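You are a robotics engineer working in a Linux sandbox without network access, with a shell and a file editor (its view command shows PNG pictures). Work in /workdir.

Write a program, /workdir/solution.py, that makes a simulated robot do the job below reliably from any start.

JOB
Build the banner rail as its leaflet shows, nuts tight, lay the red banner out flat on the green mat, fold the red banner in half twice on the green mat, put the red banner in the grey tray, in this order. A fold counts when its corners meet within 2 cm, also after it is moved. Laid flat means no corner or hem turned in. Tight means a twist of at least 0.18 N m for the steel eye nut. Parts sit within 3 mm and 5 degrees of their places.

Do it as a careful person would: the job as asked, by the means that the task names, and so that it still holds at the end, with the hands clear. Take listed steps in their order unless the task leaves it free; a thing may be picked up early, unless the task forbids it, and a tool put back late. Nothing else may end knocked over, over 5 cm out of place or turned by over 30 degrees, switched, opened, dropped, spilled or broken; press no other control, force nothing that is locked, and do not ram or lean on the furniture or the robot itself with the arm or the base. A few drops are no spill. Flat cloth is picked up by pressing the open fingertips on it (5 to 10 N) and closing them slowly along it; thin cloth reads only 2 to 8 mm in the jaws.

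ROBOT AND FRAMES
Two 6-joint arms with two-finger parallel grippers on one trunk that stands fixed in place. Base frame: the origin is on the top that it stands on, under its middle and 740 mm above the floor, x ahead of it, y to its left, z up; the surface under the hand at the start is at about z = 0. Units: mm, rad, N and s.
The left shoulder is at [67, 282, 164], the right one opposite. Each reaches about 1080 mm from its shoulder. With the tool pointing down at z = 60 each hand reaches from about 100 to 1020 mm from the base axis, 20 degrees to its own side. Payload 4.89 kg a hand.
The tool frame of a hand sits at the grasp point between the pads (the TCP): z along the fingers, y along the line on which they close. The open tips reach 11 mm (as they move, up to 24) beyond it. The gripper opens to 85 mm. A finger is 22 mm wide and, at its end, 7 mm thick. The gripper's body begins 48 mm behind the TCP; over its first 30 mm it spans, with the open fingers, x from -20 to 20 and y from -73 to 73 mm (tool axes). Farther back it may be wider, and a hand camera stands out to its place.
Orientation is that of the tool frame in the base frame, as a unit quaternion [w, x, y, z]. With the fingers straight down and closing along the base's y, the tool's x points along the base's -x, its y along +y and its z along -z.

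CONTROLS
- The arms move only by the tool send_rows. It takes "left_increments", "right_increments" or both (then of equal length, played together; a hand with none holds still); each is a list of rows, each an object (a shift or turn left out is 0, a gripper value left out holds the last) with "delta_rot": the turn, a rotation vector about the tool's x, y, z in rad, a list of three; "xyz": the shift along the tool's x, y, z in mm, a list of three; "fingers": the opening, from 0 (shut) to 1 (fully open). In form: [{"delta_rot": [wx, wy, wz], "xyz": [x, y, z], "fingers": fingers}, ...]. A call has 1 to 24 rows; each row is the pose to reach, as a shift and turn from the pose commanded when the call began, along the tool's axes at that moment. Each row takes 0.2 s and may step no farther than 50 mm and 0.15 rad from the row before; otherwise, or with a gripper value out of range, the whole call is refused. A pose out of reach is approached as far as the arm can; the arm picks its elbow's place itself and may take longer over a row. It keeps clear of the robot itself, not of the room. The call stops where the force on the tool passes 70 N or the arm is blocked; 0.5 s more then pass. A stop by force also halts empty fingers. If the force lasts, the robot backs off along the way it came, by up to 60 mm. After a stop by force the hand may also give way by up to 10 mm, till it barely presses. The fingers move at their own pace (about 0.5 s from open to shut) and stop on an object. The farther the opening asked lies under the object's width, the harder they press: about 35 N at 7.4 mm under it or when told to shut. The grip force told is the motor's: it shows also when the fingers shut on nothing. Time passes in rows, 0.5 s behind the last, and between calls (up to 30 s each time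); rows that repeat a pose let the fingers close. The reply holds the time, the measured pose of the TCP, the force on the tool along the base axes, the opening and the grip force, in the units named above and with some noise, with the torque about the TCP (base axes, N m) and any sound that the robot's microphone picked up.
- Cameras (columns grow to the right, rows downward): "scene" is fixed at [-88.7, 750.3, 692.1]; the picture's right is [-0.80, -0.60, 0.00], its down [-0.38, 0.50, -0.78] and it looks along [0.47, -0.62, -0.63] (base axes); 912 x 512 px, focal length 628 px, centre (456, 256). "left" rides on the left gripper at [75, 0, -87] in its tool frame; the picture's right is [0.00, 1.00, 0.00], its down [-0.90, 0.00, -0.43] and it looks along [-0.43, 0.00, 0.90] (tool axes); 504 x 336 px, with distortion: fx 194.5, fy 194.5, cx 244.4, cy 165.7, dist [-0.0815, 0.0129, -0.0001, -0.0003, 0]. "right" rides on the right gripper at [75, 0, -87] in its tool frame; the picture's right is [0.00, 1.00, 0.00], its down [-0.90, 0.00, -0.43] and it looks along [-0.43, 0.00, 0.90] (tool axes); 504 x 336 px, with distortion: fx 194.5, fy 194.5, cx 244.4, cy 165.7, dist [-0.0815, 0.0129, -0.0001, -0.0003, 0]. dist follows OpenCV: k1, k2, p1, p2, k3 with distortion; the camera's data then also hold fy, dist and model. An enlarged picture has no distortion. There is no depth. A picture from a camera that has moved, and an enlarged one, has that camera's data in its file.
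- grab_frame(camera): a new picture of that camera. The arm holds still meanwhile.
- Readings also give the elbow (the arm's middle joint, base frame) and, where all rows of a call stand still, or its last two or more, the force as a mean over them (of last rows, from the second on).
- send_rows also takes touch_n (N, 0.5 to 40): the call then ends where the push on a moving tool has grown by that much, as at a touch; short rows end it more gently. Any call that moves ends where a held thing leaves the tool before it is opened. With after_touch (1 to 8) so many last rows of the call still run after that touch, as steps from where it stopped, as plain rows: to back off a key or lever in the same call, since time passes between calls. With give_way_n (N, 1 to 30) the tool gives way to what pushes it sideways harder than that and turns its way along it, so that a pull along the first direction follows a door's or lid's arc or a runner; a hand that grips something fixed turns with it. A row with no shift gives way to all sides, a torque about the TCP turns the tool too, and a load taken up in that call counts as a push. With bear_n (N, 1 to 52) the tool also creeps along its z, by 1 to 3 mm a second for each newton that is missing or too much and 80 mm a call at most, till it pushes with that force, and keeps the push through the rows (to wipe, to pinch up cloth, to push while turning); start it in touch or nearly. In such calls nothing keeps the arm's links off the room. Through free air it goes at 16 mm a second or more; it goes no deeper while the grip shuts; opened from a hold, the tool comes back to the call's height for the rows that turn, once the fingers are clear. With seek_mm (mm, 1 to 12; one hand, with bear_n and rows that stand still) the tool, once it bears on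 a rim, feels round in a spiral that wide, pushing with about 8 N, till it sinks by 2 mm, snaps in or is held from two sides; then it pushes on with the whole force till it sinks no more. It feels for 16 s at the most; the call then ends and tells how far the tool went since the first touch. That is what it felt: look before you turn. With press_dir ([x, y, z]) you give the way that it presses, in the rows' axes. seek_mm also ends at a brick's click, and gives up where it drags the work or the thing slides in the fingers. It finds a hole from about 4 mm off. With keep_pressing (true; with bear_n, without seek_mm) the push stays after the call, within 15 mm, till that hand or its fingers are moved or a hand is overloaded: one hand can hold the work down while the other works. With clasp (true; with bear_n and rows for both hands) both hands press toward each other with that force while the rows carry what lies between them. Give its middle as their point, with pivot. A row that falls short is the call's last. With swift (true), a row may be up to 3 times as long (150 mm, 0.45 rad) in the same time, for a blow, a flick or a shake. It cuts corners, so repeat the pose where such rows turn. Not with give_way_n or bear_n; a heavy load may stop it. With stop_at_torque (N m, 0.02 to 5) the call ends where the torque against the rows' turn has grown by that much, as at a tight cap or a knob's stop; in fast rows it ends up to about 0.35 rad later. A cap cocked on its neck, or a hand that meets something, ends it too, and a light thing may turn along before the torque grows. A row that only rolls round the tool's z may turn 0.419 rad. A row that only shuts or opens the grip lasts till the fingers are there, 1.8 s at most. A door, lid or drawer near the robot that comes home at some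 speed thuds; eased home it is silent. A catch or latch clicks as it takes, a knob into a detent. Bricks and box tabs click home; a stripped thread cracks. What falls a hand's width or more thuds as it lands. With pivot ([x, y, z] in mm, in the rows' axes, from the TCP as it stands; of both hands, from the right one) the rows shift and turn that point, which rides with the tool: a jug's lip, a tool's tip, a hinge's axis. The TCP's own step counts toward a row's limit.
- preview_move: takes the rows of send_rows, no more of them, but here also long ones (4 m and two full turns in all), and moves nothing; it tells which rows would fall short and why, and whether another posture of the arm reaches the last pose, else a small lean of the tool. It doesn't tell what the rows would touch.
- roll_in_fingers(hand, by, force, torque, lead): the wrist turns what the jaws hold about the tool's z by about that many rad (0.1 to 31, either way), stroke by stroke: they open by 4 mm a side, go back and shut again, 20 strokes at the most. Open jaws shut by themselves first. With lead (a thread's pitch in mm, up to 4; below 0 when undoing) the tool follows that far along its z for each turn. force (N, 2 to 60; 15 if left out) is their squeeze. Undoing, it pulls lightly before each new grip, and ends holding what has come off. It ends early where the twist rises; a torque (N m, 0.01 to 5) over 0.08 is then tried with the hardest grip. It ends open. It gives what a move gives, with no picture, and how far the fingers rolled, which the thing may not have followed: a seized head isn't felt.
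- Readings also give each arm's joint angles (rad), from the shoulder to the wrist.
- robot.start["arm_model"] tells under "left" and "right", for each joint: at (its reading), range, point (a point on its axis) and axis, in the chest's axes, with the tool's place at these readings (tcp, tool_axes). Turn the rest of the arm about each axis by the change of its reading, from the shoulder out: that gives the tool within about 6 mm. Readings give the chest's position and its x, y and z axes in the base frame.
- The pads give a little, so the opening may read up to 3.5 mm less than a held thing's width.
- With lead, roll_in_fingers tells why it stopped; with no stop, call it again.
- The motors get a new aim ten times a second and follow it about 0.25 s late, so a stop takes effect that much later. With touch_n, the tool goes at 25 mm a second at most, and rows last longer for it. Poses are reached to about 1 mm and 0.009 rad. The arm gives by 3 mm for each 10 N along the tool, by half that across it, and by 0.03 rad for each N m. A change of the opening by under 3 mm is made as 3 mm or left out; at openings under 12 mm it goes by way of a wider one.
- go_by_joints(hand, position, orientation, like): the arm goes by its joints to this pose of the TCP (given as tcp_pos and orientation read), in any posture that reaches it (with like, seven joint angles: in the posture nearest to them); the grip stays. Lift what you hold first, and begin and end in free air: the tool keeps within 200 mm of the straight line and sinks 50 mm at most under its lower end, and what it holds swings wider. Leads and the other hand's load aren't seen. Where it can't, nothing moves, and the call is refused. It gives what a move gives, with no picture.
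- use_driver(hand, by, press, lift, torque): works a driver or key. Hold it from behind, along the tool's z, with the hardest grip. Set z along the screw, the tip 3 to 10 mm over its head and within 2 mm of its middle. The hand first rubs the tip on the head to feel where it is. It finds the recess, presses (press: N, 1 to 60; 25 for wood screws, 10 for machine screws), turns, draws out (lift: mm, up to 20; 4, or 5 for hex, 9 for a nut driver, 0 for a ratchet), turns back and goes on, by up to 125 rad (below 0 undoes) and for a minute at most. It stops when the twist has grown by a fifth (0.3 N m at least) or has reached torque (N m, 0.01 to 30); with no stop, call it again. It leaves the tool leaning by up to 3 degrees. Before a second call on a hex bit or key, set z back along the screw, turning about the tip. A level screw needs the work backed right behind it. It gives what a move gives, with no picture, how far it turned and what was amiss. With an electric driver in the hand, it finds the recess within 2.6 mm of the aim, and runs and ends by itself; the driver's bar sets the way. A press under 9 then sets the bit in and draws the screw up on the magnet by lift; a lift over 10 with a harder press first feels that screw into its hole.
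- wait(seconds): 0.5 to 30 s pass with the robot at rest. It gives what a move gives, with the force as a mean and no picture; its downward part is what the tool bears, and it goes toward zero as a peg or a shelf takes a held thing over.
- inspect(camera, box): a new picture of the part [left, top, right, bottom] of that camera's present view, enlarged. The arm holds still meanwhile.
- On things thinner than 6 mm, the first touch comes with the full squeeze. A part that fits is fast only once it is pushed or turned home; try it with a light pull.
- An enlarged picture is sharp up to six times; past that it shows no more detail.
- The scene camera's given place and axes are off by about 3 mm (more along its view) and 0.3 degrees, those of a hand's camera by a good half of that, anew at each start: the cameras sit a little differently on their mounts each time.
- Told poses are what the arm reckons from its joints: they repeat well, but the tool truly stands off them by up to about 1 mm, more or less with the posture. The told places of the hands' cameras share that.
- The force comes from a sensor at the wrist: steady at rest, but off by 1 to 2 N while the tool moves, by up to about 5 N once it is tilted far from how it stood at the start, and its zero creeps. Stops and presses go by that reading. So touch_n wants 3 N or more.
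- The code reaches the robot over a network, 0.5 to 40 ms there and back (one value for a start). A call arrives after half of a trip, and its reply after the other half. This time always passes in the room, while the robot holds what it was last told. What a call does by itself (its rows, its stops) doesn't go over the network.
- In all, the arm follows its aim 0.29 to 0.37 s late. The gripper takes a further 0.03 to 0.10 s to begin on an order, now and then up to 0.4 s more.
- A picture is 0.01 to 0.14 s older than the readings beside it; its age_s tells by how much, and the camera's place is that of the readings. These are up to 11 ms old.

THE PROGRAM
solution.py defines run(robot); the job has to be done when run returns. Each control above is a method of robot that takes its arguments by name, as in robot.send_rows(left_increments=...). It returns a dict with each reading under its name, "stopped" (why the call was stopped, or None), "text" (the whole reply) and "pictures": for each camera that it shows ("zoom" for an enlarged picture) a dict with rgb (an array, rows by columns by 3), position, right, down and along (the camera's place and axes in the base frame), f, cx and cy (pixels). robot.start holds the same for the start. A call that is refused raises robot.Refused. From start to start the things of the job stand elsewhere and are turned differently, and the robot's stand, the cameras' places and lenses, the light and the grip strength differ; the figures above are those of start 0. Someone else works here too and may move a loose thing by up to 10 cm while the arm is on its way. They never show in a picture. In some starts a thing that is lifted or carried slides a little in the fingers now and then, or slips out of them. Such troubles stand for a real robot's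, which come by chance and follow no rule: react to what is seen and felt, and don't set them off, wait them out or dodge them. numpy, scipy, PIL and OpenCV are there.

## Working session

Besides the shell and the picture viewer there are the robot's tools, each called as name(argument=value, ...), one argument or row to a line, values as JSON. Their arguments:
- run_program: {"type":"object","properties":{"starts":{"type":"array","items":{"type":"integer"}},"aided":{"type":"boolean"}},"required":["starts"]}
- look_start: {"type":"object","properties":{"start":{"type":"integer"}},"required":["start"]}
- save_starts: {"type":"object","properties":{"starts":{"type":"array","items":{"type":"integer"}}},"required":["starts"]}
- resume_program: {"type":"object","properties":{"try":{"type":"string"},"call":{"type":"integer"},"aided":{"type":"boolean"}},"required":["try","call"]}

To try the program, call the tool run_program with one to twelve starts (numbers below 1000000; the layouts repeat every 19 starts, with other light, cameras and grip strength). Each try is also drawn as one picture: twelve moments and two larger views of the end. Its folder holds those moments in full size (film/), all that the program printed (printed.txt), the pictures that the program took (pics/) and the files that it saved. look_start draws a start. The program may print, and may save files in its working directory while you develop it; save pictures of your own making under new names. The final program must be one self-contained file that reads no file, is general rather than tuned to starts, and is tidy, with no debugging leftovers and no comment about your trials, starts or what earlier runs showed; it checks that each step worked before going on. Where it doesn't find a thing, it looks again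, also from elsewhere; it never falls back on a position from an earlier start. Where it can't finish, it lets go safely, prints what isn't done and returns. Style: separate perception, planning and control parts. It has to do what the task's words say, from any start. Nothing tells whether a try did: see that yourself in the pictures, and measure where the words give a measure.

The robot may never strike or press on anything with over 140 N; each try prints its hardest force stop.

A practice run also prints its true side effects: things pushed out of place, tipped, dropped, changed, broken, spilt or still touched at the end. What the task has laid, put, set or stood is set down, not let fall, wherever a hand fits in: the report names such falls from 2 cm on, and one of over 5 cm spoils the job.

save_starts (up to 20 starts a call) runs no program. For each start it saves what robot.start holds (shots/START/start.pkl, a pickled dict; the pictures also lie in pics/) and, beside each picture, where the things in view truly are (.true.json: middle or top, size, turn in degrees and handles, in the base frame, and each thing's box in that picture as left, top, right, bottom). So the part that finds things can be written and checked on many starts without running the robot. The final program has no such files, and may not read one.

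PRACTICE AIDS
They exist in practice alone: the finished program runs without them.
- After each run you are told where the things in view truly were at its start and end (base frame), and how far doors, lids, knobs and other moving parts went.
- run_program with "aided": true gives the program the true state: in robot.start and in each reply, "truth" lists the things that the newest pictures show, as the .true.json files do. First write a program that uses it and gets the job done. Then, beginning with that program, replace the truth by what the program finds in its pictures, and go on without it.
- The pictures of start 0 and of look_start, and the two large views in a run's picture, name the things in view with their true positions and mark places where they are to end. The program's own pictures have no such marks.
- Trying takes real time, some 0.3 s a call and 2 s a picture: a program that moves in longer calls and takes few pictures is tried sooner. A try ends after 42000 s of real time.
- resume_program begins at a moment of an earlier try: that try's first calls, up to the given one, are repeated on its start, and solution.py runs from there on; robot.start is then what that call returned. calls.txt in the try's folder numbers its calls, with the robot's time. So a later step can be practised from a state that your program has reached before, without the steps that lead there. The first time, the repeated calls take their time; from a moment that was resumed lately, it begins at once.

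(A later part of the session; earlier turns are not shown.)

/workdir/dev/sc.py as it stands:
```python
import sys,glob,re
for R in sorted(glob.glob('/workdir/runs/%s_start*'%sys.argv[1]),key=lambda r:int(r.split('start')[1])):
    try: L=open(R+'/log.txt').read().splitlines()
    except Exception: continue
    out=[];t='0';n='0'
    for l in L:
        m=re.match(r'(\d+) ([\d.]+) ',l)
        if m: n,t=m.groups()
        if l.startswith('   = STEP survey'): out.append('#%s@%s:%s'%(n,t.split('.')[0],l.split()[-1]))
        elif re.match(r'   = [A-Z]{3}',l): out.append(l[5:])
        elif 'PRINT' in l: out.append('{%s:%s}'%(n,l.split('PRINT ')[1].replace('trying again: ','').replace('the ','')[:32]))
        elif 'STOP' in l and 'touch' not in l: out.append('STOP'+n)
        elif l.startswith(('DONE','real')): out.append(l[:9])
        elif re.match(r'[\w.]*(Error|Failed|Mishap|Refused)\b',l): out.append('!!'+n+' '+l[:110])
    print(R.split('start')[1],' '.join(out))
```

run_program(
  starts=[300,301,302,303,304,305,306,307,308,309,310,311],
  aided=true,
)

```text
start 300: the program ran to its end; ended at 526 s after 304 calls; force stops 0; side effects: none; picture: runs/058_start300/film.png
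truly, at the start (base frame, mm): black clamp strip middle [300.0, 311.0, 5.0], turned 4.0 degrees; white nylon spacer middle [300.0, 430.0, 5.0], turned 51.0 degrees; white nylon spacer middle [260.0, 397.0, 5.0], turned -105.0 degrees; steel eye nut middle [381.0, 442.0, 8.0], turned -59.0 degrees; steel eye nut middle [477.0, 400.0, 8.0], turned 154.0 degrees; red banner middle [340.0, -57.0, 23.0], its own corners [[254.0, -171.0, 4.0], [360.0, -141.0, 4.0], [504.0, -59.0, 4.0], [342.0, 12.0, 29.0]], 24% lying open; green mat top [372.0, -100.0, 3.0], turned -90.0 degrees; grey tray top [465.0, -527.0, 4.0], turned -78.0 degrees; banner rail leaflet middle [644.0, 200.0, 133.0], turned -90.0 degrees; banner rail middle [372.0, 235.0, 29.0], turned 0.0 degrees
truly, at the end (base frame, mm): black clamp strip middle [373.0, 235.0, 28.0], turned 0.0 degrees; white nylon spacer middle [488.0, 236.0, 38.0], turned -8.0 degrees; white nylon spacer middle [257.0, 234.0, 38.0], turned -164.0 degrees; steel eye nut middle [487.0, 236.0, 63.0], turned -1.0 degrees; steel eye nut middle [257.0, 235.0, 63.0], turned 1.0 degrees; red banner middle [493.0, -523.0, 9.0], its own corners [[612.0, -549.0, 9.0], [609.0, -557.0, 5.0], [612.0, -555.0, 6.0], [609.0, -558.0, 7.0]], 26% lying open; green mat top [372.0, -100.0, 3.0], turned -90.0 degrees; grey tray top [465.0, -527.0, 4.0], turned -78.0 degrees; banner rail middle [372.0, 235.0, 29.0], turned 0.0 degrees; grey tray middle [465.0, -527.0, 18.0], turned -78.0 degrees; banner rail leaflet middle [644.0, 200.0, 133.0], turned -90.0 degrees

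start 301: the program ran to its end; ended at 727 s after 434 calls; force stops 0; side effects: banner is still touched; picture: runs/058_start301/film.png
truly, at the start (base frame, mm): black clamp strip middle [372.0, 307.0, 5.0], turned 0.0 degrees; white nylon spacer middle [173.0, 244.0, 5.0], turned -60.0 degrees; white nylon spacer middle [538.0, 456.0, 5.0], turned -4.0 degrees; steel eye nut middle [388.0, 450.0, 8.0], turned 37.0 degrees; steel eye nut middle [263.0, 356.0, 8.0], turned 108.0 degrees; red banner middle [349.0, -110.0, 24.0], its own corners [[230.0, -148.0, 4.0], [325.0, -173.0, 4.0], [469.0, -217.0, 4.0], [399.0, -54.0, 20.0]], 23% lying open; green mat top [372.0, -100.0, 3.0], turned -90.0 degrees; grey tray top [461.0, -540.0, 4.0], turned -93.0 degrees; banner rail leaflet middle [644.0, 200.0, 133.0], turned -90.0 degrees; banner rail middle [372.0, 235.0, 29.0], turned 0.0 degrees
truly, at the end (base frame, mm): black clamp strip middle [371.0, 236.0, 28.0], turned 0.0 degrees; white nylon spacer middle [256.0, 236.0, 38.0], turned -106.0 degrees; white nylon spacer middle [486.0, 236.0, 38.0], turned -63.0 degrees; steel eye nut middle [486.0, 236.0, 63.0], turned 2.0 degrees; steel eye nut middle [256.0, 236.0, 63.0], turned 1.0 degrees; red banner middle [487.0, -544.0, 12.0], its own corners [[568.0, -605.0, 48.0], [570.0, -608.0, 34.0], [568.0, -609.0, 40.0], [566.0, -616.0, 35.0]], 24% lying open; green mat top [372.0, -100.0, 3.0], turned -90.0 degrees; grey tray top [461.0, -540.0, 4.0], turned -93.0 degrees; grey tray middle [461.0, -540.0, 18.0], turned -93.0 degrees; banner rail middle [371.0, 236.0, 29.0], turned 0.0 degrees; banner rail leaflet middle [644.0, 200.0, 133.0], turned -90.0 degrees

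start 302: the program ran to its end; ended at 564 s after 350 calls; force stops 0; side effects: none; picture: runs/058_start302/film.png
truly, at the start (base frame, mm): black clamp strip middle [303.0, 340.0, 5.0], turned 4.0 degrees; white nylon spacer middle [214.0, 421.0, 5.0], turned 60.0 degrees; white nylon spacer middle [422.0, 392.0, 5.0], turned 169.0 degrees; steel eye nut middle [490.0, 322.0, 8.0], turned 15.0 degrees; steel eye nut middle [407.0, 451.0, 8.0], turned 106.0 degrees; red banner middle [354.0, -109.0, 25.0], its own corners [[235.0, -165.0, 4.0], [343.0, -169.0, 5.0], [484.0, -204.0, 4.0], [401.0, -43.0, 16.0]], 25% lying open; green mat top [372.0, -100.0, 3.0], turned -90.0 degrees; grey tray top [475.0, -522.0, 4.0], turned -70.0 degrees; banner rail leaflet middle [644.0, 200.0, 133.0], turned -90.0 degrees; banner rail middle [372.0, 235.0, 29.0], turned 0.0 degrees
truly, at the end (base frame, mm): black clamp strip middle [372.0, 236.0, 28.0], turned 0.0 degrees; white nylon spacer middle [258.0, 235.0, 38.0], turned 126.0 degrees; steel eye nut middle [258.0, 236.0, 63.0], turned -1.0 degrees; steel eye nut middle [488.0, 235.0, 63.0], turned 2.0 degrees; red banner middle [507.0, -516.0, 8.0], its own corners [[626.0, -538.0, 9.0], [627.0, -543.0, 5.0], [626.0, -542.0, 7.0], [622.0, -543.0, 8.0]], 26% lying open; green mat top [372.0, -100.0, 3.0], turned -90.0 degrees; grey tray top [475.0, -522.0, 4.0], turned -70.0 degrees; banner rail middle [373.0, 235.0, 29.0], turned 0.0 degrees; grey tray middle [475.0, -522.0, 18.0], turned -70.0 degrees; banner rail leaflet middle [644.0, 200.0, 133.0], turned -90.0 degrees

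start 303: the program ran to its end; ended at 564 s after 340 calls; force stops 0; side effects: none; picture: runs/058_start303/film.png
truly, at the start (base frame, mm): black clamp strip middle [372.0, 307.0, 5.0], turned 0.0 degrees; white nylon spacer middle [177.0, 214.0, 5.0], turned -117.0 degrees; white nylon spacer middle [449.0, 355.0, 5.0], turned -151.0 degrees; steel eye nut middle [250.0, 361.0, 8.0], turned -32.0 degrees; steel eye nut middle [279.0, 450.0, 8.0], turned 72.0 degrees; red banner middle [447.0, -120.0, 23.0], its own corners [[352.0, -218.0, 4.0], [455.0, -202.0, 4.0], [529.0, -165.0, 4.0], [427.0, 10.0, 4.0]], 28% lying open; green mat top [372.0, -100.0, 3.0], turned -90.0 degrees; grey tray top [329.0, -503.0, 4.0], turned -95.0 degrees; banner rail leaflet middle [644.0, 200.0, 133.0], turned -90.0 degrees; banner rail middle [372.0, 235.0, 29.0], turned 0.0 degrees
truly, at the end (base frame, mm): black clamp strip middle [372.0, 236.0, 28.0], turned 0.0 degrees; white nylon spacer middle [488.0, 236.0, 38.0], turned 159.0 degrees; steel eye nut middle [258.0, 236.0, 63.0], turned -2.0 degrees; steel eye nut middle [488.0, 235.0, 63.0], turned -17.0 degrees; red banner middle [359.0, -509.0, 10.0], its own corners [[458.0, -570.0, 20.0], [456.0, -585.0, 5.0], [458.0, -582.0, 9.0], [448.0, -582.0, 8.0]], 25% lying open; green mat top [372.0, -100.0, 3.0], turned -90.0 degrees; grey tray top [329.0, -503.0, 4.0], turned -95.0 degrees; banner rail middle [373.0, 236.0, 29.0], turned 0.0 degrees; grey tray middle [329.0, -503.0, 18.0], turned -95.0 degrees; banner rail leaflet middle [644.0, 200.0, 133.0], turned -90.0 degrees

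start 304: the program ran to its end; ended at 544 s after 315 calls; force stops 0; side effects: none; picture: runs/058_start304/film.png
truly, at the start (base frame, mm): black clamp strip middle [348.0, 297.0, 5.0], turned 1.0 degrees; white nylon spacer middle [121.0, 293.0, 5.0], turned 81.0 degrees; white nylon spacer middle [368.0, 423.0, 5.0], turned 15.0 degrees; steel eye nut middle [274.0, 437.0, 8.0], turned 161.0 degrees; steel eye nut middle [389.0, 364.0, 8.0], turned 29.0 degrees; red banner middle [347.0, -36.0, 23.0], its own corners [[218.0, -102.0, 4.0], [331.0, -54.0, 4.0], [498.0, -105.0, 4.0], [369.0, 24.0, 39.0]], 24% lying open; grey tray top [327.0, -535.0, 4.0], turned -103.0 degrees; banner rail leaflet middle [644.0, 200.0, 133.0], turned -90.0 degrees
truly, at the end (base frame, mm): black clamp strip middle [372.0, 236.0, 28.0], turned 0.0 degrees; white nylon spacer middle [487.0, 236.0, 38.0], turned -45.0 degrees; steel eye nut middle [487.0, 236.0, 63.0], turned 2.0 degrees; steel eye nut middle [257.0, 236.0, 63.0], turned 0.0 degrees; red banner middle [354.0, -536.0, 9.0], its own corners [[440.0, -620.0, 9.0], [436.0, -626.0, 5.0], [439.0, -624.0, 8.0], [433.0, -624.0, 9.0]], 26% lying open; green mat top [372.0, -100.0, 3.0], turned -90.0 degrees; grey tray top [327.0, -535.0, 4.0], turned -103.0 degrees; banner rail middle [372.0, 236.0, 29.0], turned 0.0 degrees; grey tray middle [327.0, -535.0, 18.0], turned -103.0 degrees; banner rail leaflet middle [644.0, 200.0, 133.0], turned -90.0 degrees

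start 305: the program ran to its end; ended at 585 s after 349 calls; force stops 0; side effects: none; picture: runs/058_start305/film.png
truly, at the start (base frame, mm): black clamp strip middle [274.0, 326.0, 5.0], turned 2.0 degrees; white nylon spacer middle [480.0, 351.0, 5.0], turned 51.0 degrees; white nylon spacer middle [385.0, 391.0, 5.0], turned -67.0 degrees; steel eye nut middle [201.0, 441.0, 8.0], turned -91.0 degrees; steel eye nut middle [267.0, 393.0, 8.0], turned -107.0 degrees; red banner middle [366.0, -69.0, 24.0], its own corners [[283.0, -181.0, 4.0], [388.0, -138.0, 4.0], [530.0, -93.0, 4.0], [363.0, -4.0, 37.0]], 23% lying open; green mat top [372.0, -100.0, 3.0], turned -90.0 degrees; grey tray top [388.0, -535.0, 4.0], turned -96.0 degrees; banner rail leaflet middle [648.0, 215.0, 133.0], turned -91.0 degrees; banner rail middle [372.0, 235.0, 29.0], turned 0.0 degrees
truly, at the end (base frame, mm): black clamp strip middle [371.0, 236.0, 28.0], turned 0.0 degrees; white nylon spacer middle [256.0, 235.0, 38.0], turned 0.0 degrees; white nylon spacer middle [486.0, 236.0, 38.0], turned -103.0 degrees; steel eye nut middle [486.0, 236.0, 63.0], turned 3.0 degrees; steel eye nut middle [256.0, 236.0, 63.0], turned 2.0 degrees; red banner middle [409.0, -545.0, 11.0], its own corners [[498.0, -624.0, 10.0], [489.0, -627.0, 5.0], [493.0, -631.0, 7.0], [486.0, -632.0, 8.0]], 25% lying open; green mat top [372.0, -100.0, 3.0], turned -90.0 degrees; grey tray top [388.0, -535.0, 4.0], turned -96.0 degrees; banner rail middle [371.0, 236.0, 29.0], turned 0.0 degrees; grey tray middle [388.0, -535.0, 18.0], turned -96.0 degrees; banner rail leaflet middle [648.0, 215.0, 133.0], turned -91.0 degrees

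start 306: the program ran to its end; ended at 683 s after 428 calls; force stops 0; side effects: none; picture: runs/058_start306/film.png
truly, at the start (base frame, mm): black clamp strip middle [368.0, 299.0, 5.0], turned -2.0 degrees; white nylon spacer middle [593.0, 460.0, 5.0], turned 127.0 degrees; white nylon spacer middle [242.0, 399.0, 5.0], turned -10.0 degrees; steel eye nut middle [485.0, 400.0, 8.0], turned 90.0 degrees; steel eye nut middle [328.0, 450.0, 8.0], turned 117.0 degrees; red banner middle [361.0, -112.0, 27.0], its own corners [[287.0, -202.0, 4.0], [369.0, -169.0, 4.0], [480.0, -174.0, 7.0], [373.0, -75.0, 52.0]], 21% lying open; green mat top [372.0, -100.0, 3.0], turned -90.0 degrees; grey tray top [452.0, -519.0, 4.0], turned -91.0 degrees; banner rail leaflet middle [644.0, 200.0, 133.0], turned -90.0 degrees; banner rail middle [372.0, 235.0, 29.0], turned 0.0 degrees
truly, at the end (base frame, mm): black clamp strip middle [372.0, 236.0, 28.0], turned 0.0 degrees; white nylon spacer middle [488.0, 235.0, 38.0], turned -46.0 degrees; white nylon spacer middle [258.0, 236.0, 38.0], turned -74.0 degrees; steel eye nut middle [257.0, 236.0, 63.0], turned -1.0 degrees; steel eye nut middle [487.0, 235.0, 63.0], turned -3.0 degrees; red banner middle [321.0, -74.0, 8.0], its own corners [[268.0, -186.0, 9.0], [262.0, -177.0, 5.0], [259.0, -180.0, 7.0], [255.0, -175.0, 7.0]], 26% lying open; green mat top [372.0, -100.0, 3.0], turned -90.0 degrees; grey tray top [452.0, -519.0, 4.0], turned -91.0 degrees; banner rail middle [372.0, 235.0, 29.0], turned 0.0 degrees; grey tray middle [452.0, -519.0, 18.0], turned -91.0 degrees; banner rail leaflet middle [644.0, 200.0, 133.0], turned -90.0 degrees

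start 307: the program ran to its end; ended at 262 s after 269 calls; force stops 0; side effects: none; picture: runs/058_start307/film.png
truly, at the start (base frame, mm): black clamp strip middle [281.0, 273.0, 5.0], turned -8.0 degrees; white nylon spacer middle [319.0, 386.0, 5.0], turned -124.0 degrees; white nylon spacer middle [305.0, 342.0, 5.0], turned -88.0 degrees; steel eye nut middle [383.0, 407.0, 8.0], turned 104.0 degrees; steel eye nut middle [250.0, 381.0, 8.0], turned 20.0 degrees; red banner middle [312.0, -154.0, 25.0], its own corners [[256.0, -279.0, 4.0], [343.0, -218.0, 4.0], [473.0, -159.0, 4.0], [303.0, -81.0, 16.0]], 25% lying open; green mat top [322.0, -150.0, 3.0], turned -90.0 degrees; grey tray top [424.0, -590.0, 4.0], turned -95.0 degrees; banner rail leaflet middle [599.0, 197.0, 133.0], turned -90.0 degrees; banner rail middle [322.0, 185.0, 29.0], turned 0.0 degrees
truly, at the end (base frame, mm): black clamp strip middle [308.0, 229.0, 5.0], turned -2.0 degrees; white nylon spacer middle [319.0, 386.0, 5.0], turned -124.0 degrees; white nylon spacer middle [305.0, 342.0, 5.0], turned -88.0 degrees; steel eye nut middle [383.0, 407.0, 8.0], turned 104.0 degrees; steel eye nut middle [250.0, 381.0, 8.0], turned 20.0 degrees; red banner middle [312.0, -154.0, 25.0], its own corners [[256.0, -279.0, 4.0], [343.0, -218.0, 4.0], [473.0, -159.0, 4.0], [303.0, -81.0, 16.0]], 25% lying open; green mat top [322.0, -150.0, 3.0], turned -90.0 degrees; grey tray top [424.0, -590.0, 4.0], turned -95.0 degrees; banner rail middle [323.0, 184.0, 29.0], turned 0.0 degrees

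start 308: the program ran to its end; ended at 661 s after 389 calls; force stops 0; side effects: banner is still touched; picture: runs/058_start308/film.png
truly, at the start (base frame, mm): black clamp strip middle [284.0, 264.0, 5.0], turned 1.0 degrees; white nylon spacer middle [188.0, 314.0, 5.0], turned 52.0 degrees; white nylon spacer middle [377.0, 425.0, 5.0], turned -130.0 degrees; steel eye nut middle [263.0, 392.0, 8.0], turned 166.0 degrees; steel eye nut middle [450.0, 377.0, 8.0], turned 155.0 degrees; red banner middle [323.0, -114.0, 22.0], its own corners [[215.0, -198.0, 4.0], [311.0, -188.0, 4.0], [486.0, -181.0, 4.0], [342.0, -17.0, 4.0]], 33% lying open; green mat top [322.0, -150.0, 3.0], turned -90.0 degrees; grey tray top [346.0, -604.0, 4.0], turned -77.0 degrees; banner rail leaflet middle [600.0, 178.0, 133.0], turned -91.0 degrees; banner rail middle [322.0, 185.0, 29.0], turned 0.0 degrees
truly, at the end (base frame, mm): black clamp strip middle [323.0, 185.0, 28.0], turned 0.0 degrees; white nylon spacer middle [438.0, 184.0, 38.0], turned 169.0 degrees; steel eye nut middle [438.0, 185.0, 63.0], turned -1.0 degrees; steel eye nut middle [208.0, 186.0, 63.0], turned 1.0 degrees; red banner middle [329.0, -87.0, 27.0], its own corners [[480.0, -172.0, 8.0], [207.0, -178.0, 10.0], [206.0, -181.0, 14.0], [477.0, -172.0, 10.0]], 34% lying open; green mat top [322.0, -150.0, 3.0], turned -90.0 degrees; grey tray top [346.0, -604.0, 4.0], turned -77.0 degrees; banner rail middle [323.0, 185.0, 29.0], turned 0.0 degrees; banner rail leaflet middle [600.0, 178.0, 133.0], turned -91.0 degrees

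start 309: the program ran to its end; ended at 735 s after 444 calls; force stops 1, the hardest at 87 N; side effects: banner is still touched; picture: runs/058_start309/film.png
truly, at the start (base frame, mm): black clamp strip middle [384.0, 307.0, 5.0], turned 0.0 degrees; white nylon spacer middle [284.0, 445.0, 5.0], turned 137.0 degrees; white nylon spacer middle [442.0, 401.0, 5.0], turned 87.0 degrees; steel eye nut middle [171.0, 362.0, 8.0], turned -104.0 degrees; steel eye nut middle [281.0, 382.0, 8.0], turned -63.0 degrees; red banner middle [353.0, -125.0, 26.0], its own corners [[233.0, -179.0, 4.0], [344.0, -186.0, 4.0], [463.0, -228.0, 18.0], [305.0, -120.0, 53.0]], 21% lying open; green mat top [372.0, -100.0, 3.0], turned -90.0 degrees; grey tray top [332.0, -533.0, 4.0], turned -93.0 degrees; banner rail leaflet middle [648.0, 210.0, 133.0], turned -90.0 degrees
truly, at the end (base frame, mm): black clamp strip middle [372.0, 236.0, 28.0], turned 0.0 degrees; white nylon spacer middle [486.0, 236.0, 38.0], turned 75.0 degrees; white nylon spacer middle [257.0, 235.0, 38.0], turned 39.0 degrees; steel eye nut middle [486.0, 235.0, 63.0], turned 2.0 degrees; steel eye nut middle [256.0, 235.0, 63.0], turned -179.0 degrees; red banner middle [386.0, -49.0, 6.0], its own corners [[498.0, 177.0, 9.0], [273.0, 127.0, 4.0], [250.0, -218.0, 9.0], [523.0, -259.0, 4.0]], 89% lying open; green mat top [372.0, -100.0, 3.0], turned -90.0 degrees; grey tray top [332.0, -533.0, 4.0], turned -93.0 degrees; banner rail middle [371.0, 235.0, 29.0], turned 0.0 degrees; grey tray middle [332.0, -533.0, 18.0], turned -93.0 degrees; banner rail leaflet middle [648.0, 210.0, 133.0], turned -90.0 degrees

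start 310: the program ran to its end; ended at 718 s after 424 calls; force stops 0; side effects: none; picture: runs/058_start310/film.png
truly, at the start (base frame, mm): black clamp strip middle [307.0, 479.0, 5.0], turned 5.0 degrees; white nylon spacer middle [198.0, 357.0, 5.0], turned -131.0 degrees; white nylon spacer middle [392.0, 359.0, 5.0], turned -49.0 degrees; steel eye nut middle [495.0, 335.0, 8.0], turned 146.0 degrees; steel eye nut middle [453.0, 406.0, 8.0], turned 52.0 degrees; red banner middle [347.0, -101.0, 27.0], its own corners [[226.0, -152.0, 4.0], [336.0, -159.0, 4.0], [480.0, -197.0, 12.0], [363.0, -36.0, 52.0]], 23% lying open; green mat top [372.0, -50.0, 3.0], turned -90.0 degrees
truly, at the end (base frame, mm): black clamp strip middle [371.0, 285.0, 28.0], turned 0.0 degrees; white nylon spacer middle [486.0, 286.0, 38.0], turned 67.0 degrees; white nylon spacer middle [256.0, 286.0, 38.0], turned -94.0 degrees; steel eye nut middle [256.0, 286.0, 63.0], turned 1.0 degrees; steel eye nut middle [486.0, 285.0, 63.0], turned -177.0 degrees; red banner middle [332.0, -487.0, 8.0], its own corners [[410.0, -576.0, 18.0], [406.0, -582.0, 5.0], [404.0, -588.0, 7.0], [400.0, -586.0, 8.0]], 27% lying open; green mat top [372.0, -50.0, 3.0], turned -90.0 degrees; grey tray top [317.0, -473.0, 4.0], turned -102.0 degrees; banner rail middle [371.0, 285.0, 29.0], turned 0.0 degrees; grey tray middle [317.0, -473.0, 18.0], turned -102.0 degrees; banner rail leaflet middle [644.0, 250.0, 133.0], turned -90.0 degrees

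start 311: the program ran to its end; ended at 644 s after 384 calls; force stops 0; side effects: none; picture: runs/058_start311/film.png
truly, at the start (base frame, mm): black clamp strip middle [291.0, 327.0, 5.0], turned -10.0 degrees; white nylon spacer middle [506.0, 321.0, 5.0], turned -42.0 degrees; white nylon spacer middle [386.0, 446.0, 5.0], turned -62.0 degrees; steel eye nut middle [317.0, 457.0, 8.0], turned -10.0 degrees; steel eye nut middle [453.0, 474.0, 8.0], turned 43.0 degrees; red banner middle [330.0, -58.0, 24.0], its own corners [[265.0, -158.0, 4.0], [351.0, -159.0, 4.0], [498.0, -65.0, 10.0], [323.0, 27.0, 30.0]], 23% lying open; green mat top [372.0, -100.0, 3.0], turned -90.0 degrees; grey tray top [389.0, -511.0, 4.0], turned -88.0 degrees; banner rail leaflet middle [644.0, 200.0, 133.0], turned -90.0 degrees
truly, at the end (base frame, mm): black clamp strip middle [372.0, 235.0, 28.0], turned 0.0 degrees; white nylon spacer middle [255.0, 236.0, 38.0], turned -83.0 degrees; white nylon spacer middle [486.0, 235.0, 38.0], turned -133.0 degrees; steel eye nut middle [256.0, 236.0, 63.0], turned 2.0 degrees; steel eye nut middle [486.0, 236.0, 63.0], turned 0.0 degrees; red banner middle [419.0, -508.0, 9.0], its own corners [[528.0, -567.0, 5.0], [527.0, -556.0, 11.0], [522.0, -570.0, 8.0], [528.0, -566.0, 7.0]], 26% lying open; green mat top [372.0, -100.0, 3.0], turned -90.0 degrees; grey tray top [389.0, -511.0, 4.0], turned -88.0 degrees; banner rail middle [371.0, 236.0, 29.0], turned 0.0 degrees; grey tray middle [389.0, -511.0, 18.0], turned -88.0 degrees; banner rail leaflet middle [644.0, 200.0, 133.0], turned -90.0 degrees
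```

```bash
cd /workdir && python dev/sc.py 058 | sed 's/STOP[0-9]* //g' | cut -c1-900; grep -H "= raised" runs/058*/log.txt | cut -c10-90
```

```text
300 RAIL #210@360:0.24/o0.24 COR OPP NXT0 #245@419:1.01/o0.99 WIP #256@436:1.01/o0.99 FLAT FOLD2 #282@486:0.27/S10 STOW WID4.4 END/S10 STOWED1 {300:done: rail is built and banner l} DONE real 1217
301 {123:standing nut slipped} {209:standing nut slipped} RAIL #257@426:0.22/o0.23 COR OPP NXT0 #292@486:0.92/o0.91 HEM-1 #305@508:0.93/o0.91 COR OPP NXT0 #350@582:0.98/o0.98 WIP #361@600:0.99/o0.98 STR #368@608:1.02/o0.98 SCR #382@628:1.00/o0.99 PLA #389@639:1.02/o1.00 FLAT FOLD2 #415@690:0.27/S17 STOW WID4.9 !!431 SystemError: dev time limit real 1743
302 {205:fingers missed standing nut} {209:standing nut is no longer where } RAIL #257@402:0.24/o0.25 COR OPP NXT0 #291@462:1.00/o0.99 WIP #302@480:1.01/o0.99 FLAT FOLD2 #328@525:0.27/S16 STOW WID4.5 END/S6 STOWED1 {346:done: rail is built and banner l} DONE real 1297
303 RAIL #217@355:0.28/o0.28 COR OPP NONXT #247@403:0.59/o0.56 COR OPP NXT0 #281@462:1.01/o1.00 WIP #292@479:1.01/o1.00 FLAT FOLD2 #318@526:0.27/S13 STOW WID4.4 END/S21 STOWED1 {336:done: rail is built and banner l} DONE real 1403
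304 {154:standing nut slipped} RAIL #221@376:0.23/o0.24 COR OPP NXT0 #256@434:1.01/o0.99 WIP #267@451:1.00/o0.99 FLAT FOLD2 #293@506:0.27/S13 STOW WID4.5 END/S8 STOWED1 {311:done: rail is built and banner l} DONE real 1270
305 {55:strip slipped} RAIL #249@410:0.23/o0.23 COR OPP NXT0 #283@469:1.00/o0.99 WIP #294@486:1.00/o0.99 STR #301@495:1.02/o0.99 FLAT FOLD2 #327@545:0.27/S14 STOW WID4.0 END/S15 STOWED1 {345:done: rail is built and banner l} DONE real 1322
306 {63:fingers missed flat spacer} {65:flat spacer is no longer where i} RAIL #242@384:0.20/o0.21 COR OPP NONXT #273@432:0.45/o0.44 COR OPP NONXT #299@476:0.40/o0.38 COR OPP NXT0 #336@536:0.58/o0.58 COR OPP NXT0 #371@594:0.98/o0.97 WIP #382@611:1.00/o0.98 STR #389@620:1.02/o1.00 SCR #400@636:1.02/o1.00 FLAT FOLD2 #426@680:0.27/S17 !!428 SystemError: dev time limit real 1728
307 {57:a move was cut short: stopped in} {91:a move was cut short: stopped in} {123:fingers missed strip} {155:fingers missed strip} {181:fingers missed strip} {206:fingers missed strip} {230:fingers missed strip} {261:fingers missed strip} {269:not done: rail, and laying out, } DONE real 358.
308 RAIL #202@361:0.32/o0.33 COR OPP NXT0 #238@421:0.94/o0.92 HEM+1 #250@442:0.92/o0.90 HEM-1 #262@463:0.94/o0.93 HEM+1 #274@484:0.94/o0.91 WIP #285@503:0.96/o0.94 COR OPP NXT0 #320@561:1.01/o0.99 WIP #327@572:1.01/o0.99 STR #334@581:1.01/o0.99 SCR #348@601:1.00/o1.00 PLA #355@611:1.01/o0.99 PLA #362@620:1.01/o0.99 STR #370@630:1.02/o1.00 FLAT FOLD2 !!389 SystemError: dev time limit real 1534
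309 {102:a move was cut short: stopped in} {124:standing nut slipped} RAIL #262@436:0.21/o0.21 COR OPP NONXT #290@483:0.53/o0.52 COR OPP NONXT #318@531:0.61/o0.59 COR OPP NXT0 #353@592:0.97/o0.96 HEM+1 #366@615:0.94/o0.92 WIP #377@632:0.96/o0.93 PLA #384@642:0.98/o0.94 STR #391@651:0.97/o0.95 STR #399@662:0.97/o0.94 STR #406@671:0.97/o0.94 STR #413@680:0.97/o0.94 COR OPP NXT0 !!444 SystemError: dev time limit real 1768
310 {56:fingers missed strip} {210:a move was cut short: stopped in} {234:standing nut slipped} {251:lying nut slipped} RAIL #319@532:0.23/o0.23 COR OPP NXT0 #357@597:0.98/o0.95 WIP #368@615:0.99/o0.96 STR #376@627:1.01/o1.00 FLAT FOLD2 #402@679:0.27/S17 STOW WID4.3 END/S17 STOWED1 {420:done: rail is built and banner l} DONE real 1485
311 RAIL #234@392:0.22/o0.23 COR OPP NXT0 #280@465:0.45/o0.46 COR OPP NXT0 #318@529:0.98/o0.96 WIP #329@546:0.98/o0.97 STR #336@554:1.00/o0.98 FLAT FOLD2 #362@604:0.26/S19 STOW WID4.9 END/S15 STOWED1 {380:done: rail is built and banner l} DONE real 1697
start300/log.txt:   = raised None (1.0,1.8,2.9,0.6)
start301/log.txt:   = raised None (2.0,2.7,2.3,3.5)
start302/log.txt:   = raised None (2.4,2.1,2.0,0.2)
start303/log.txt:   = raised None (1.4,1.5,2.0,6.8)
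start304/log.txt:   = raised None (2.0,0.7,4.0,2.1)
start305/log.txt:   = raised None (1.8,1.8,2.0,2.5)
start306/log.txt:   = raised None (2.6,3.8,2.4,3.0)
start308/log.txt:   = raised None (2.0,3.4,4.7,1.9)
start310/log.txt:   = raised None (4.2,1.1,4.6,1.4)
start311/log.txt:   = raised None (0.8,2.5,3.0,3.7)
```

```bash
cd /workdir && grep -n "PRINT" runs/058_start307/log.txt; sed -n 20,75p runs/058_start307/log.txt | cut -c1-190
```

```text
89:   PRINT trying again: a move was cut short: stopped in row 4 (right hand): the held thing left the tool; the commanded pose is now the measured one
139:   PRINT trying again: a move was cut short: stopped in row 3 (right hand): the held thing left the tool; the commanded pose is now the measured one
186:   PRINT trying again: the fingers missed the strip
231:   PRINT trying again: the fingers missed the strip
270:   PRINT trying again: the fingers missed the strip
305:   PRINT trying again: the fingers missed the strip
340:   PRINT trying again: the fingers missed the strip
385:   PRINT trying again: the fingers missed the strip
389:   PRINT not done: the rail, and laying out, folding and putting away the banner (the strip is not on the rail)
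   = fit_part [lying nut (380.4,406.2) 15 s0.46]
13 14.0 search<find_kit  r(230.4,169.8,359.9) F(0.3,0.3,-0.4) T0.01 j-2.13 w85.0 
14   pic 011_search
15   pic 012_search
16   pic 013_search
   = find_bar [box (322.3,185.5) 0.0 (300.0,30.0)]
   = find_bar [box (282.1,273.1) -9.0 (300.0,28.0)]
17   pic 014_search
   = fit_part None
18   pic 015_search
   = fit_part None
19 22.1 calibrate<build  r(322.3,70.0,83.2) F(0.1,0.0,0.3) T0.01 j2.29 w85.0 
20   pic 016_calibrate
21 24.1 calibrate<build  r(322.3,70.5,48.0) F(0.3,-0.2,0.4) T0.01 j0.75 w85.0 
22   pic 017_calibrate
23 26.1 calibrate<build  r(322.3,69.7,83.2) F(0.3,-0.3,-0.6) T0.00 j-0.80 w85.0 
24   pic 018_calibrate
25 28.0 calibrate<build  r(322.2,69.9,47.5) F(-0.2,0.0,0.5) T0.01 j-2.36 w85.0 
26   pic 019_calibrate
27 29.4 calibrate<build  r(261.6,67.1,172.9) F(-0.1,0.0,-0.6) T-0.02 j-2.27 w85.0 
28   pic 020_calibrate
   = calibrate_mount ((-0.1,0.8,-0.4,-0.0,0.0,0.0) 0.22)
29   no can_follow<choose_grasp right hand would fall short: row 13, 14, 15 (row 13: joint 6 at its end (1 is at the shoulder); short by 5.0 m
   = choose_grasp [grasp strip right o0 yaw2.98 lean0.00>0.00]
31 32.6 look_down<look_at_stud  r(227.4,185.7,115.7) F(0.5,-0.4,0.4) T0.00 j1.08 w85.0 
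32   pic 021_look_down
   = look_at_stud ((207.5,185.8) False True)
33 34.3 look_down<look_at_stud  r(457.3,184.5,115.9) F(-0.8,-0.3,0.0) T-0.02 j0.81 w85.0 
34   pic 022_look_down
   = look_at_stud ((437.7,185.8) False True)
35 35.8 look_down<measure_strip  r(415.0,255.2,84.0) F(0.4,0.0,0.4) T0.02 j0.92 w85.0 
36   pic 023_look_down
37 38.3 look_down<measure_strip  r(164.9,268.8,71.6) F(-1.7,-0.5,0.3) T-0.13 j-0.20 w85.0 
38   pic 024_look_down
   = measure_strip [strip (281.6,273.3) -8 s1.00]
   = choose_grasp [grasp strip right o0 yaw-0.15 lean0.00>0.00]
40 40.9 take<fit_strip  r(281.9,273.8,80.8) F(0.2,-0.6,0.4) T-0.01 j1.22 w42.0 
41   pic 025_check_from_hover
42 41.9 grip<take  r(281.6,273.6,60.7) F(0.1,-0.3,0.7) T0.01 j1.22 w42.0 
43 44.1 grip<take touch_n=8 r(281.6,273.0,25.4) F(0.0,-0.3,0.2) T0.00 j1.22 w42.0 
44 45.2 grip<take  r(281.6,273.0,25.4) F(0.2,-0.1,0.4) T0.00 j1.22 w28.0 
45 46.3 grip<take  r(281.4,272.9,57.8) F(-0.1,-0.3,-1.0) T-0.01 j1.22 w28.0 
46 47.9 thread_on<fit_strip  r(322.6,186.4,87.5) F(0.1,0.3,-0.1) T0.00 j0.96 w0.0 STOP the held thing left the tool; the commanded p
47 49.2 let_go<recover  r(322.5,186.3,87.2) F(0.2,0.2,0.1) T0.01 j0.96 w47.9 
48 50.3 let_go<recover  r(322.4,186.1,137.0) F(0.2,-0.1,-0.4) T-0.02 j0.96 w48.3 
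49 51.8 search<find_kit  r(449.4,169.7,360.6) F(-0.1,-0.2,0.2) T0.00 j0.80 w48.3 
50   pic 026_search
51   pic 027_search
52   pic 028_search
   = find_bar [box (381.3,185.5) 0.0 (300.0,30.0)]
   = find_bar [box (353.3,236.1) -6.0 (300.0,28.0)]
53   pic 029_search
   = fit_part [flat spacer (304.9,342.5) 0 s0.69]
54   pic 030_search
   = fit_part [lying nut (252.0,385.0) 284 s0.35]
55   pic 031_search
```

```bash
cd /workdir && sed -n 76,190p runs/058_start307/log.txt | grep -v "  pic\|fit_part" | cut -c1-170; grep -n "passed its limit" runs/058_start309/log.txt | cut -c1-250
```

```text
57 59.8 search<find_kit  r(230.1,170.2,360.6) F(0.2,0.2,0.1) T0.01 j-2.13 w47.9 
   = find_bar [box (322.7,185.5) 0.0 (300.0,30.0)]
   = find_bar [box (297.5,242.3) -6.0 (300.0,28.0)]
   PRINT trying again: a move was cut short: stopped in row 4 (right hand): the held thing left the tool; the commanded pose is now the measured one
63   no can_follow<choose_grasp right hand would fall short: row 13, 14, 15 (row 13: joint 6 at its end (1 is at the shoulder); short by 7.0 m
   = choose_grasp [grasp strip right o0 yaw3.04 lean0.00>0.00]
65 66.2 look_down<look_at_stud  r(227.3,185.5,115.8) F(0.1,-0.4,0.2) T-0.02 j1.09 w47.9 
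   = look_at_stud ((207.5,185.7) False True)
67 67.9 look_down<look_at_stud  r(458.0,185.3,115.6) F(-0.4,-0.1,0.3) T-0.02 j0.81 w48.3 
   = look_at_stud ((437.5,185.6) False True)
69 69.1 look_down<measure_strip  r(431.7,230.0,83.8) F(0.5,-0.5,0.5) T0.00 j0.87 w47.9 
71 71.2 look_down<measure_strip  r(202.7,253.9,84.3) F(0.4,-0.5,0.4) T0.00 j1.17 w47.9 
   = measure_strip [strip (297.2,242.7) -6 s1.00]
   = choose_grasp [grasp strip right o0 yaw-0.11 lean0.00>0.00]
74 73.0 take<fit_strip  r(297.7,242.6,80.5) F(0.0,-0.2,0.5) T0.01 j1.14 w42.0 
76 74.1 grip<take  r(297.4,242.9,61.4) F(0.2,-0.2,0.6) T0.00 j1.14 w42.0 
77 76.3 grip<take touch_n=8 r(296.9,242.3,24.6) F(0.3,-0.1,0.9) T0.00 j1.14 w42.0 
78 77.4 grip<take  r(296.9,242.3,24.6) F(0.3,0.0,0.8) T0.02 j1.14 w28.0 
79 78.5 grip<take  r(297.0,242.3,57.5) F(-0.1,-0.2,-1.1) T-0.03 j1.14 w28.0 
80 80.0 thread_on<fit_strip  r(322.6,185.6,86.9) F(-0.1,0.4,0.3) T-0.01 j0.95 w0.0 STOP the held thing left the tool; the commanded p
81 81.3 let_go<recover  r(322.6,185.7,87.1) F(0.0,0.0,0.3) T-0.02 j0.96 w47.9 
82 82.4 let_go<recover  r(322.6,185.8,136.5) F(-0.2,0.0,-0.5) T-0.03 j0.96 w47.9 
83 83.9 search<find_kit  r(449.3,170.6,359.9) F(-0.5,-0.2,-0.2) T-0.03 j0.79 w47.9 
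   = find_bar [box (381.2,184.7) 0.0 (300.0,30.0)]
   = find_bar [box (308.7,227.4) 0.0 (300.0,28.0)]
91 91.7 search<find_kit  r(230.0,170.5,359.7) F(-0.1,0.1,-0.1) T-0.01 j-2.13 w47.9 
   = find_bar [box (322.8,185.0) 0.0 (300.0,30.0)]
   = find_bar [box (308.6,229.5) -1.5 (300.0,28.0)]
   PRINT trying again: a move was cut short: stopped in row 3 (right hand): the held thing left the tool; the commanded pose is now the measured one
98   no can_follow<choose_grasp right hand would fall short: row 13, 14, 15 (row 13: joint 6 at its end (1 is at the shoulder); short by 8.0 m
   = choose_grasp [grasp strip right o0 yaw3.12 lean0.00>0.00]
100 98.9 look_down<look_at_stud  r(227.6,184.8,116.3) F(0.4,-0.5,0.6) T0.00 j1.09 w47.9 
   = look_at_stud ((207.6,185.4) False True)
102 101.5 look_down<look_at_stud  r(458.0,184.5,115.4) F(-0.4,-0.2,0.3) T-0.01 j0.80 w47.9 
   = look_at_stud ((437.7,184.7) False True)
104 103.6 look_down<measure_strip  r(444.0,226.1,84.1) F(0.0,0.0,0.1) T-0.01 j0.86 w47.9 
106 105.7 look_down<measure_strip  r(213.6,232.0,84.2) F(-0.1,-0.3,0.5) T0.00 j1.14 w47.9 
   = measure_strip [strip (308.6,230.1) -2 s1.00]
   = choose_grasp [grasp strip right o0 yaw-0.03 lean0.00>0.00]
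109 107.6 take<fit_strip  r(308.8,229.9,80.3) F(-0.5,-0.4,0.5) T-0.01 j1.04 w42.0 
111 108.7 grip<take  r(308.9,230.0,61.2) F(0.0,-0.2,0.3) T0.00 j1.04 w42.0 
112 110.6 grip<take touch_n=8 r(308.7,230.3,39.8) F(0.1,-0.8,1.6) T0.00 j1.04 w42.3 STOP the force on the tool changed by as much as w
113 112.2 let_go<grip  r(308.7,230.4,39.8) F(-0.1,-0.4,0.6) T-0.01 j1.04 w46.5 
114 113.4 let_go<grip  r(308.5,230.0,89.3) F(0.0,-0.5,0.0) T-0.04 j1.04 w46.5 
115 115.2 search<find_kit  r(450.8,168.3,359.7) F(-0.3,0.0,-0.3) T-0.02 j0.80 w46.5 
   = find_bar [box (381.3,185.3) 0.0 (300.0,30.0)]
   = find_bar [box (308.6,227.6) 0.0 (300.0,28.0)]
123 122.9 search<find_kit  r(230.5,169.3,360.8) F(0.0,0.1,-0.1) T-0.01 j-2.13 w46.5 
   = find_bar [box (322.8,185.3) 0.0 (300.0,30.0)]
   = find_bar [box (308.5,229.7) -1.5 (300.0,28.0)]
   PRINT trying again: the fingers missed the strip
130   no can_follow<choose_grasp right hand would fall short: row 13, 14, 15 (row 13: joint 6 at its end (1 is at the shoulder); short by 8.0 m
   = choose_grasp [grasp strip right o0 yaw3.12 lean0.00>0.00]
132 129.9 look_down<look_at_stud  r(227.6,184.8,115.9) F(0.0,-0.3,0.3) T-0.02 j1.08 w46.5 
554:411 676.7 press<slide bear_n=8 l(298.6,156.6,28.7) F(-0.9,-0.3,-0.9) T-0.04 j-1.12 w14.0 r(283.5,-218.8,29.8) F(0.0,1.3,0.9) T-0.02 j0.27 w14.0 STOP the force on the tool passed its limit at 87 
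```

```bash
cd /workdir && ls runs/058_start307/*.pkl | sed -n 26,60p | xargs -n1 basename | tr '\n' ' '; awk '/= FLAT/{f=1} f' runs/058_start303/log.txt | grep "C \|= " | cut -c1-110 | head -60
```

```text
026_search.pkl 027_search.pkl 028_search.pkl 029_search.pkl 030_search.pkl 031_search.pkl 032_search.pkl 033_search.pkl 034_search.pkl 035_search.pkl 036_search.pkl 037_search.pkl 038_look_down.pkl 039_look_down.pkl 040_look_down.pkl 041_look_down.pkl 042_check_from_hover.pkl 043_search.pkl 044_search.pkl 045_search.pkl 046_search.pkl 047_search.pkl 048_search.pkl 049_search.pkl 050_search.pkl 051_search.pkl 052_search.pkl 053_search.pkl 054_search.pkl 055_search.pkl 056_look_down.pkl 057_look_down.pkl 058_look_down.pkl 059_look_down.pkl 060_check_from_hover.pkl    = FLAT
   = pinch [l (523.1,-48.7) in91 yaw0.02] [r (267.7,-56.8) in91 yaw0.02]
   C v (527,167,4) (257,161,4) (256,-273,6) (529,-263,13) open 1.0 top 13.0
   C v (527,167,4) (257,161,4) (256,-273,6) (529,-263,13) open 1.0 top 13.0
   C v (530,147,4) (256,141,4) (256,-252,6) (531,-244,13) open 0.93 top 23.0
   C v (529,147,4) (255,139,4) (259,-249,6) (531,-239,13) open 0.91 top 47.0
   C pinched True (529,147,4) (255,139,4) (259,-249,6) (531,-239,13) open 0.91 top 47.0
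   C v (482,-246,21) (209,-252,24) (200,-271,28) (472,-264,28) open 0.09 top 240.0
   C v (531,-180,4) (254,-178,5) (251,-180,7) (525,-175,15) open 0.51 top 26.0
   C laid (531,-180,4) (254,-178,5) (251,-180,7) (525,-175,15) open 0.51 top 26.0
   C v (531,-180,4) (254,-178,5) (252,-180,7) (525,-175,15) open 0.52 top 25.0
   C v (531,-180,4) (254,-178,5) (251,-180,7) (525,-175,15) open 0.52 top 25.0
   = sheet sides (223.0,275.6,218.1,281.3) gaps (8.8,1.6,1.7,1.7) dents (1.9,4.2,1.4,2.8) skew 8 (531.4,42.7) 
   = flap (532.9,-180.2,4.5) half 140.7 (200.3,9.4) P13
   = FOLD2
   C v (531,-180,4) (254,-178,5) (252,-180,7) (525,-175,15) open 0.52 top 25.0
   C v (534,-172,8) (258,-178,5) (255,-180,7) (524,-171,20) open 0.35 top 157.0
   C v (534,-172,4) (258,-178,5) (255,-180,7) (522,-171,20) open 0.35 top 157.0
   C v (393,-182,138) (260,-178,5) (257,-180,7) (377,-169,137) open 0.28 top 152.0
   = near (256.6,-178.9) drift (5.0,3.7)
   C v (258,-180,15) (257,-177,5) (255,-180,7) (255,-167,8) open 0.25 top 31.0
   C laid (258,-180,15) (257,-177,5) (255,-180,7) (255,-167,8) open 0.25 top 31.0
   C v (257,-181,9) (254,-176,4) (250,-177,6) (249,-172,6) open 0.26 top 30.0
   C laid (257,-181,9) (254,-176,4) (250,-177,6) (249,-172,6) open 0.26 top 30.0
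   C v (258,-181,9) (254,-176,4) (250,-177,6) (249,-172,6) open 0.26 top 21.0
   C survey (258,-181,9) (254,-176,4) (250,-177,6) (249,-172,6) open 0.26 top 21.0
   = STEP survey area 0.27/S13
   = sheet sides (224.0,143.3,219.1,140.3) gaps (2.7,3.3,1.9,2.9) dents (2.8,1.3,2.1,1.2) skew 1 (391.4,45.5) 
   C v (258,-181,9) (254,-176,4) (250,-177,6) (249,-172,6) open 0.26 top 21.0
   = STOW
   C v (258,-181,9) (254,-176,4) (250,-177,6) (249,-172,6) open 0.26 top 21.0
   C v (258,-181,9) (254,-176,4) (250,-177,6) (249,-172,6) open 0.26 top 21.0
   C v (263,-183,8) (259,-177,4) (256,-178,6) (255,-173,6) open 0.23 top 37.0
   C v (244,-160,35) (247,-161,8) (241,-157,14) (242,-148,13) open 0.21 top 38.0
   C v (253,-172,19) (252,-168,10) (247,-168,11) (246,-158,11) open 0.21 top 43.0
   C v (253,-172,19) (252,-168,10) (247,-168,11) (246,-158,11) open 0.23 top 45.0
   = WID4.4
   C v (253,-172,19) (252,-168,10) (247,-168,11) (246,-159,11) open 0.23 top 45.0
   C v (298,15,296) (293,8,287) (288,8,288) (287,10,278) open 0.07 top 300.0
   C v (269,-560,295) (271,-563,285) (270,-568,288) (264,-569,278) open 0.08 top 302.0
   C v (436,-571,47) (437,-574,37) (436,-579,40) (430,-581,31) open 0.24 top 52.0
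   C v (458,-570,20) (456,-585,5) (458,-582,9) (448,-582,8) open 0.25 top 33.0
   C tray (458,-570,20) (456,-585,5) (458,-582,9) (448,-582,8) open 0.25 top 33.0
   = END/S21
   = sheet sides (216.2,123.7,225.9,144.0) gaps (0.9,4.3,3.1,3.1) dents (2.6,2.5,4.7,1.5) skew 5 (459.0,-579.1
   = STOWED1
```

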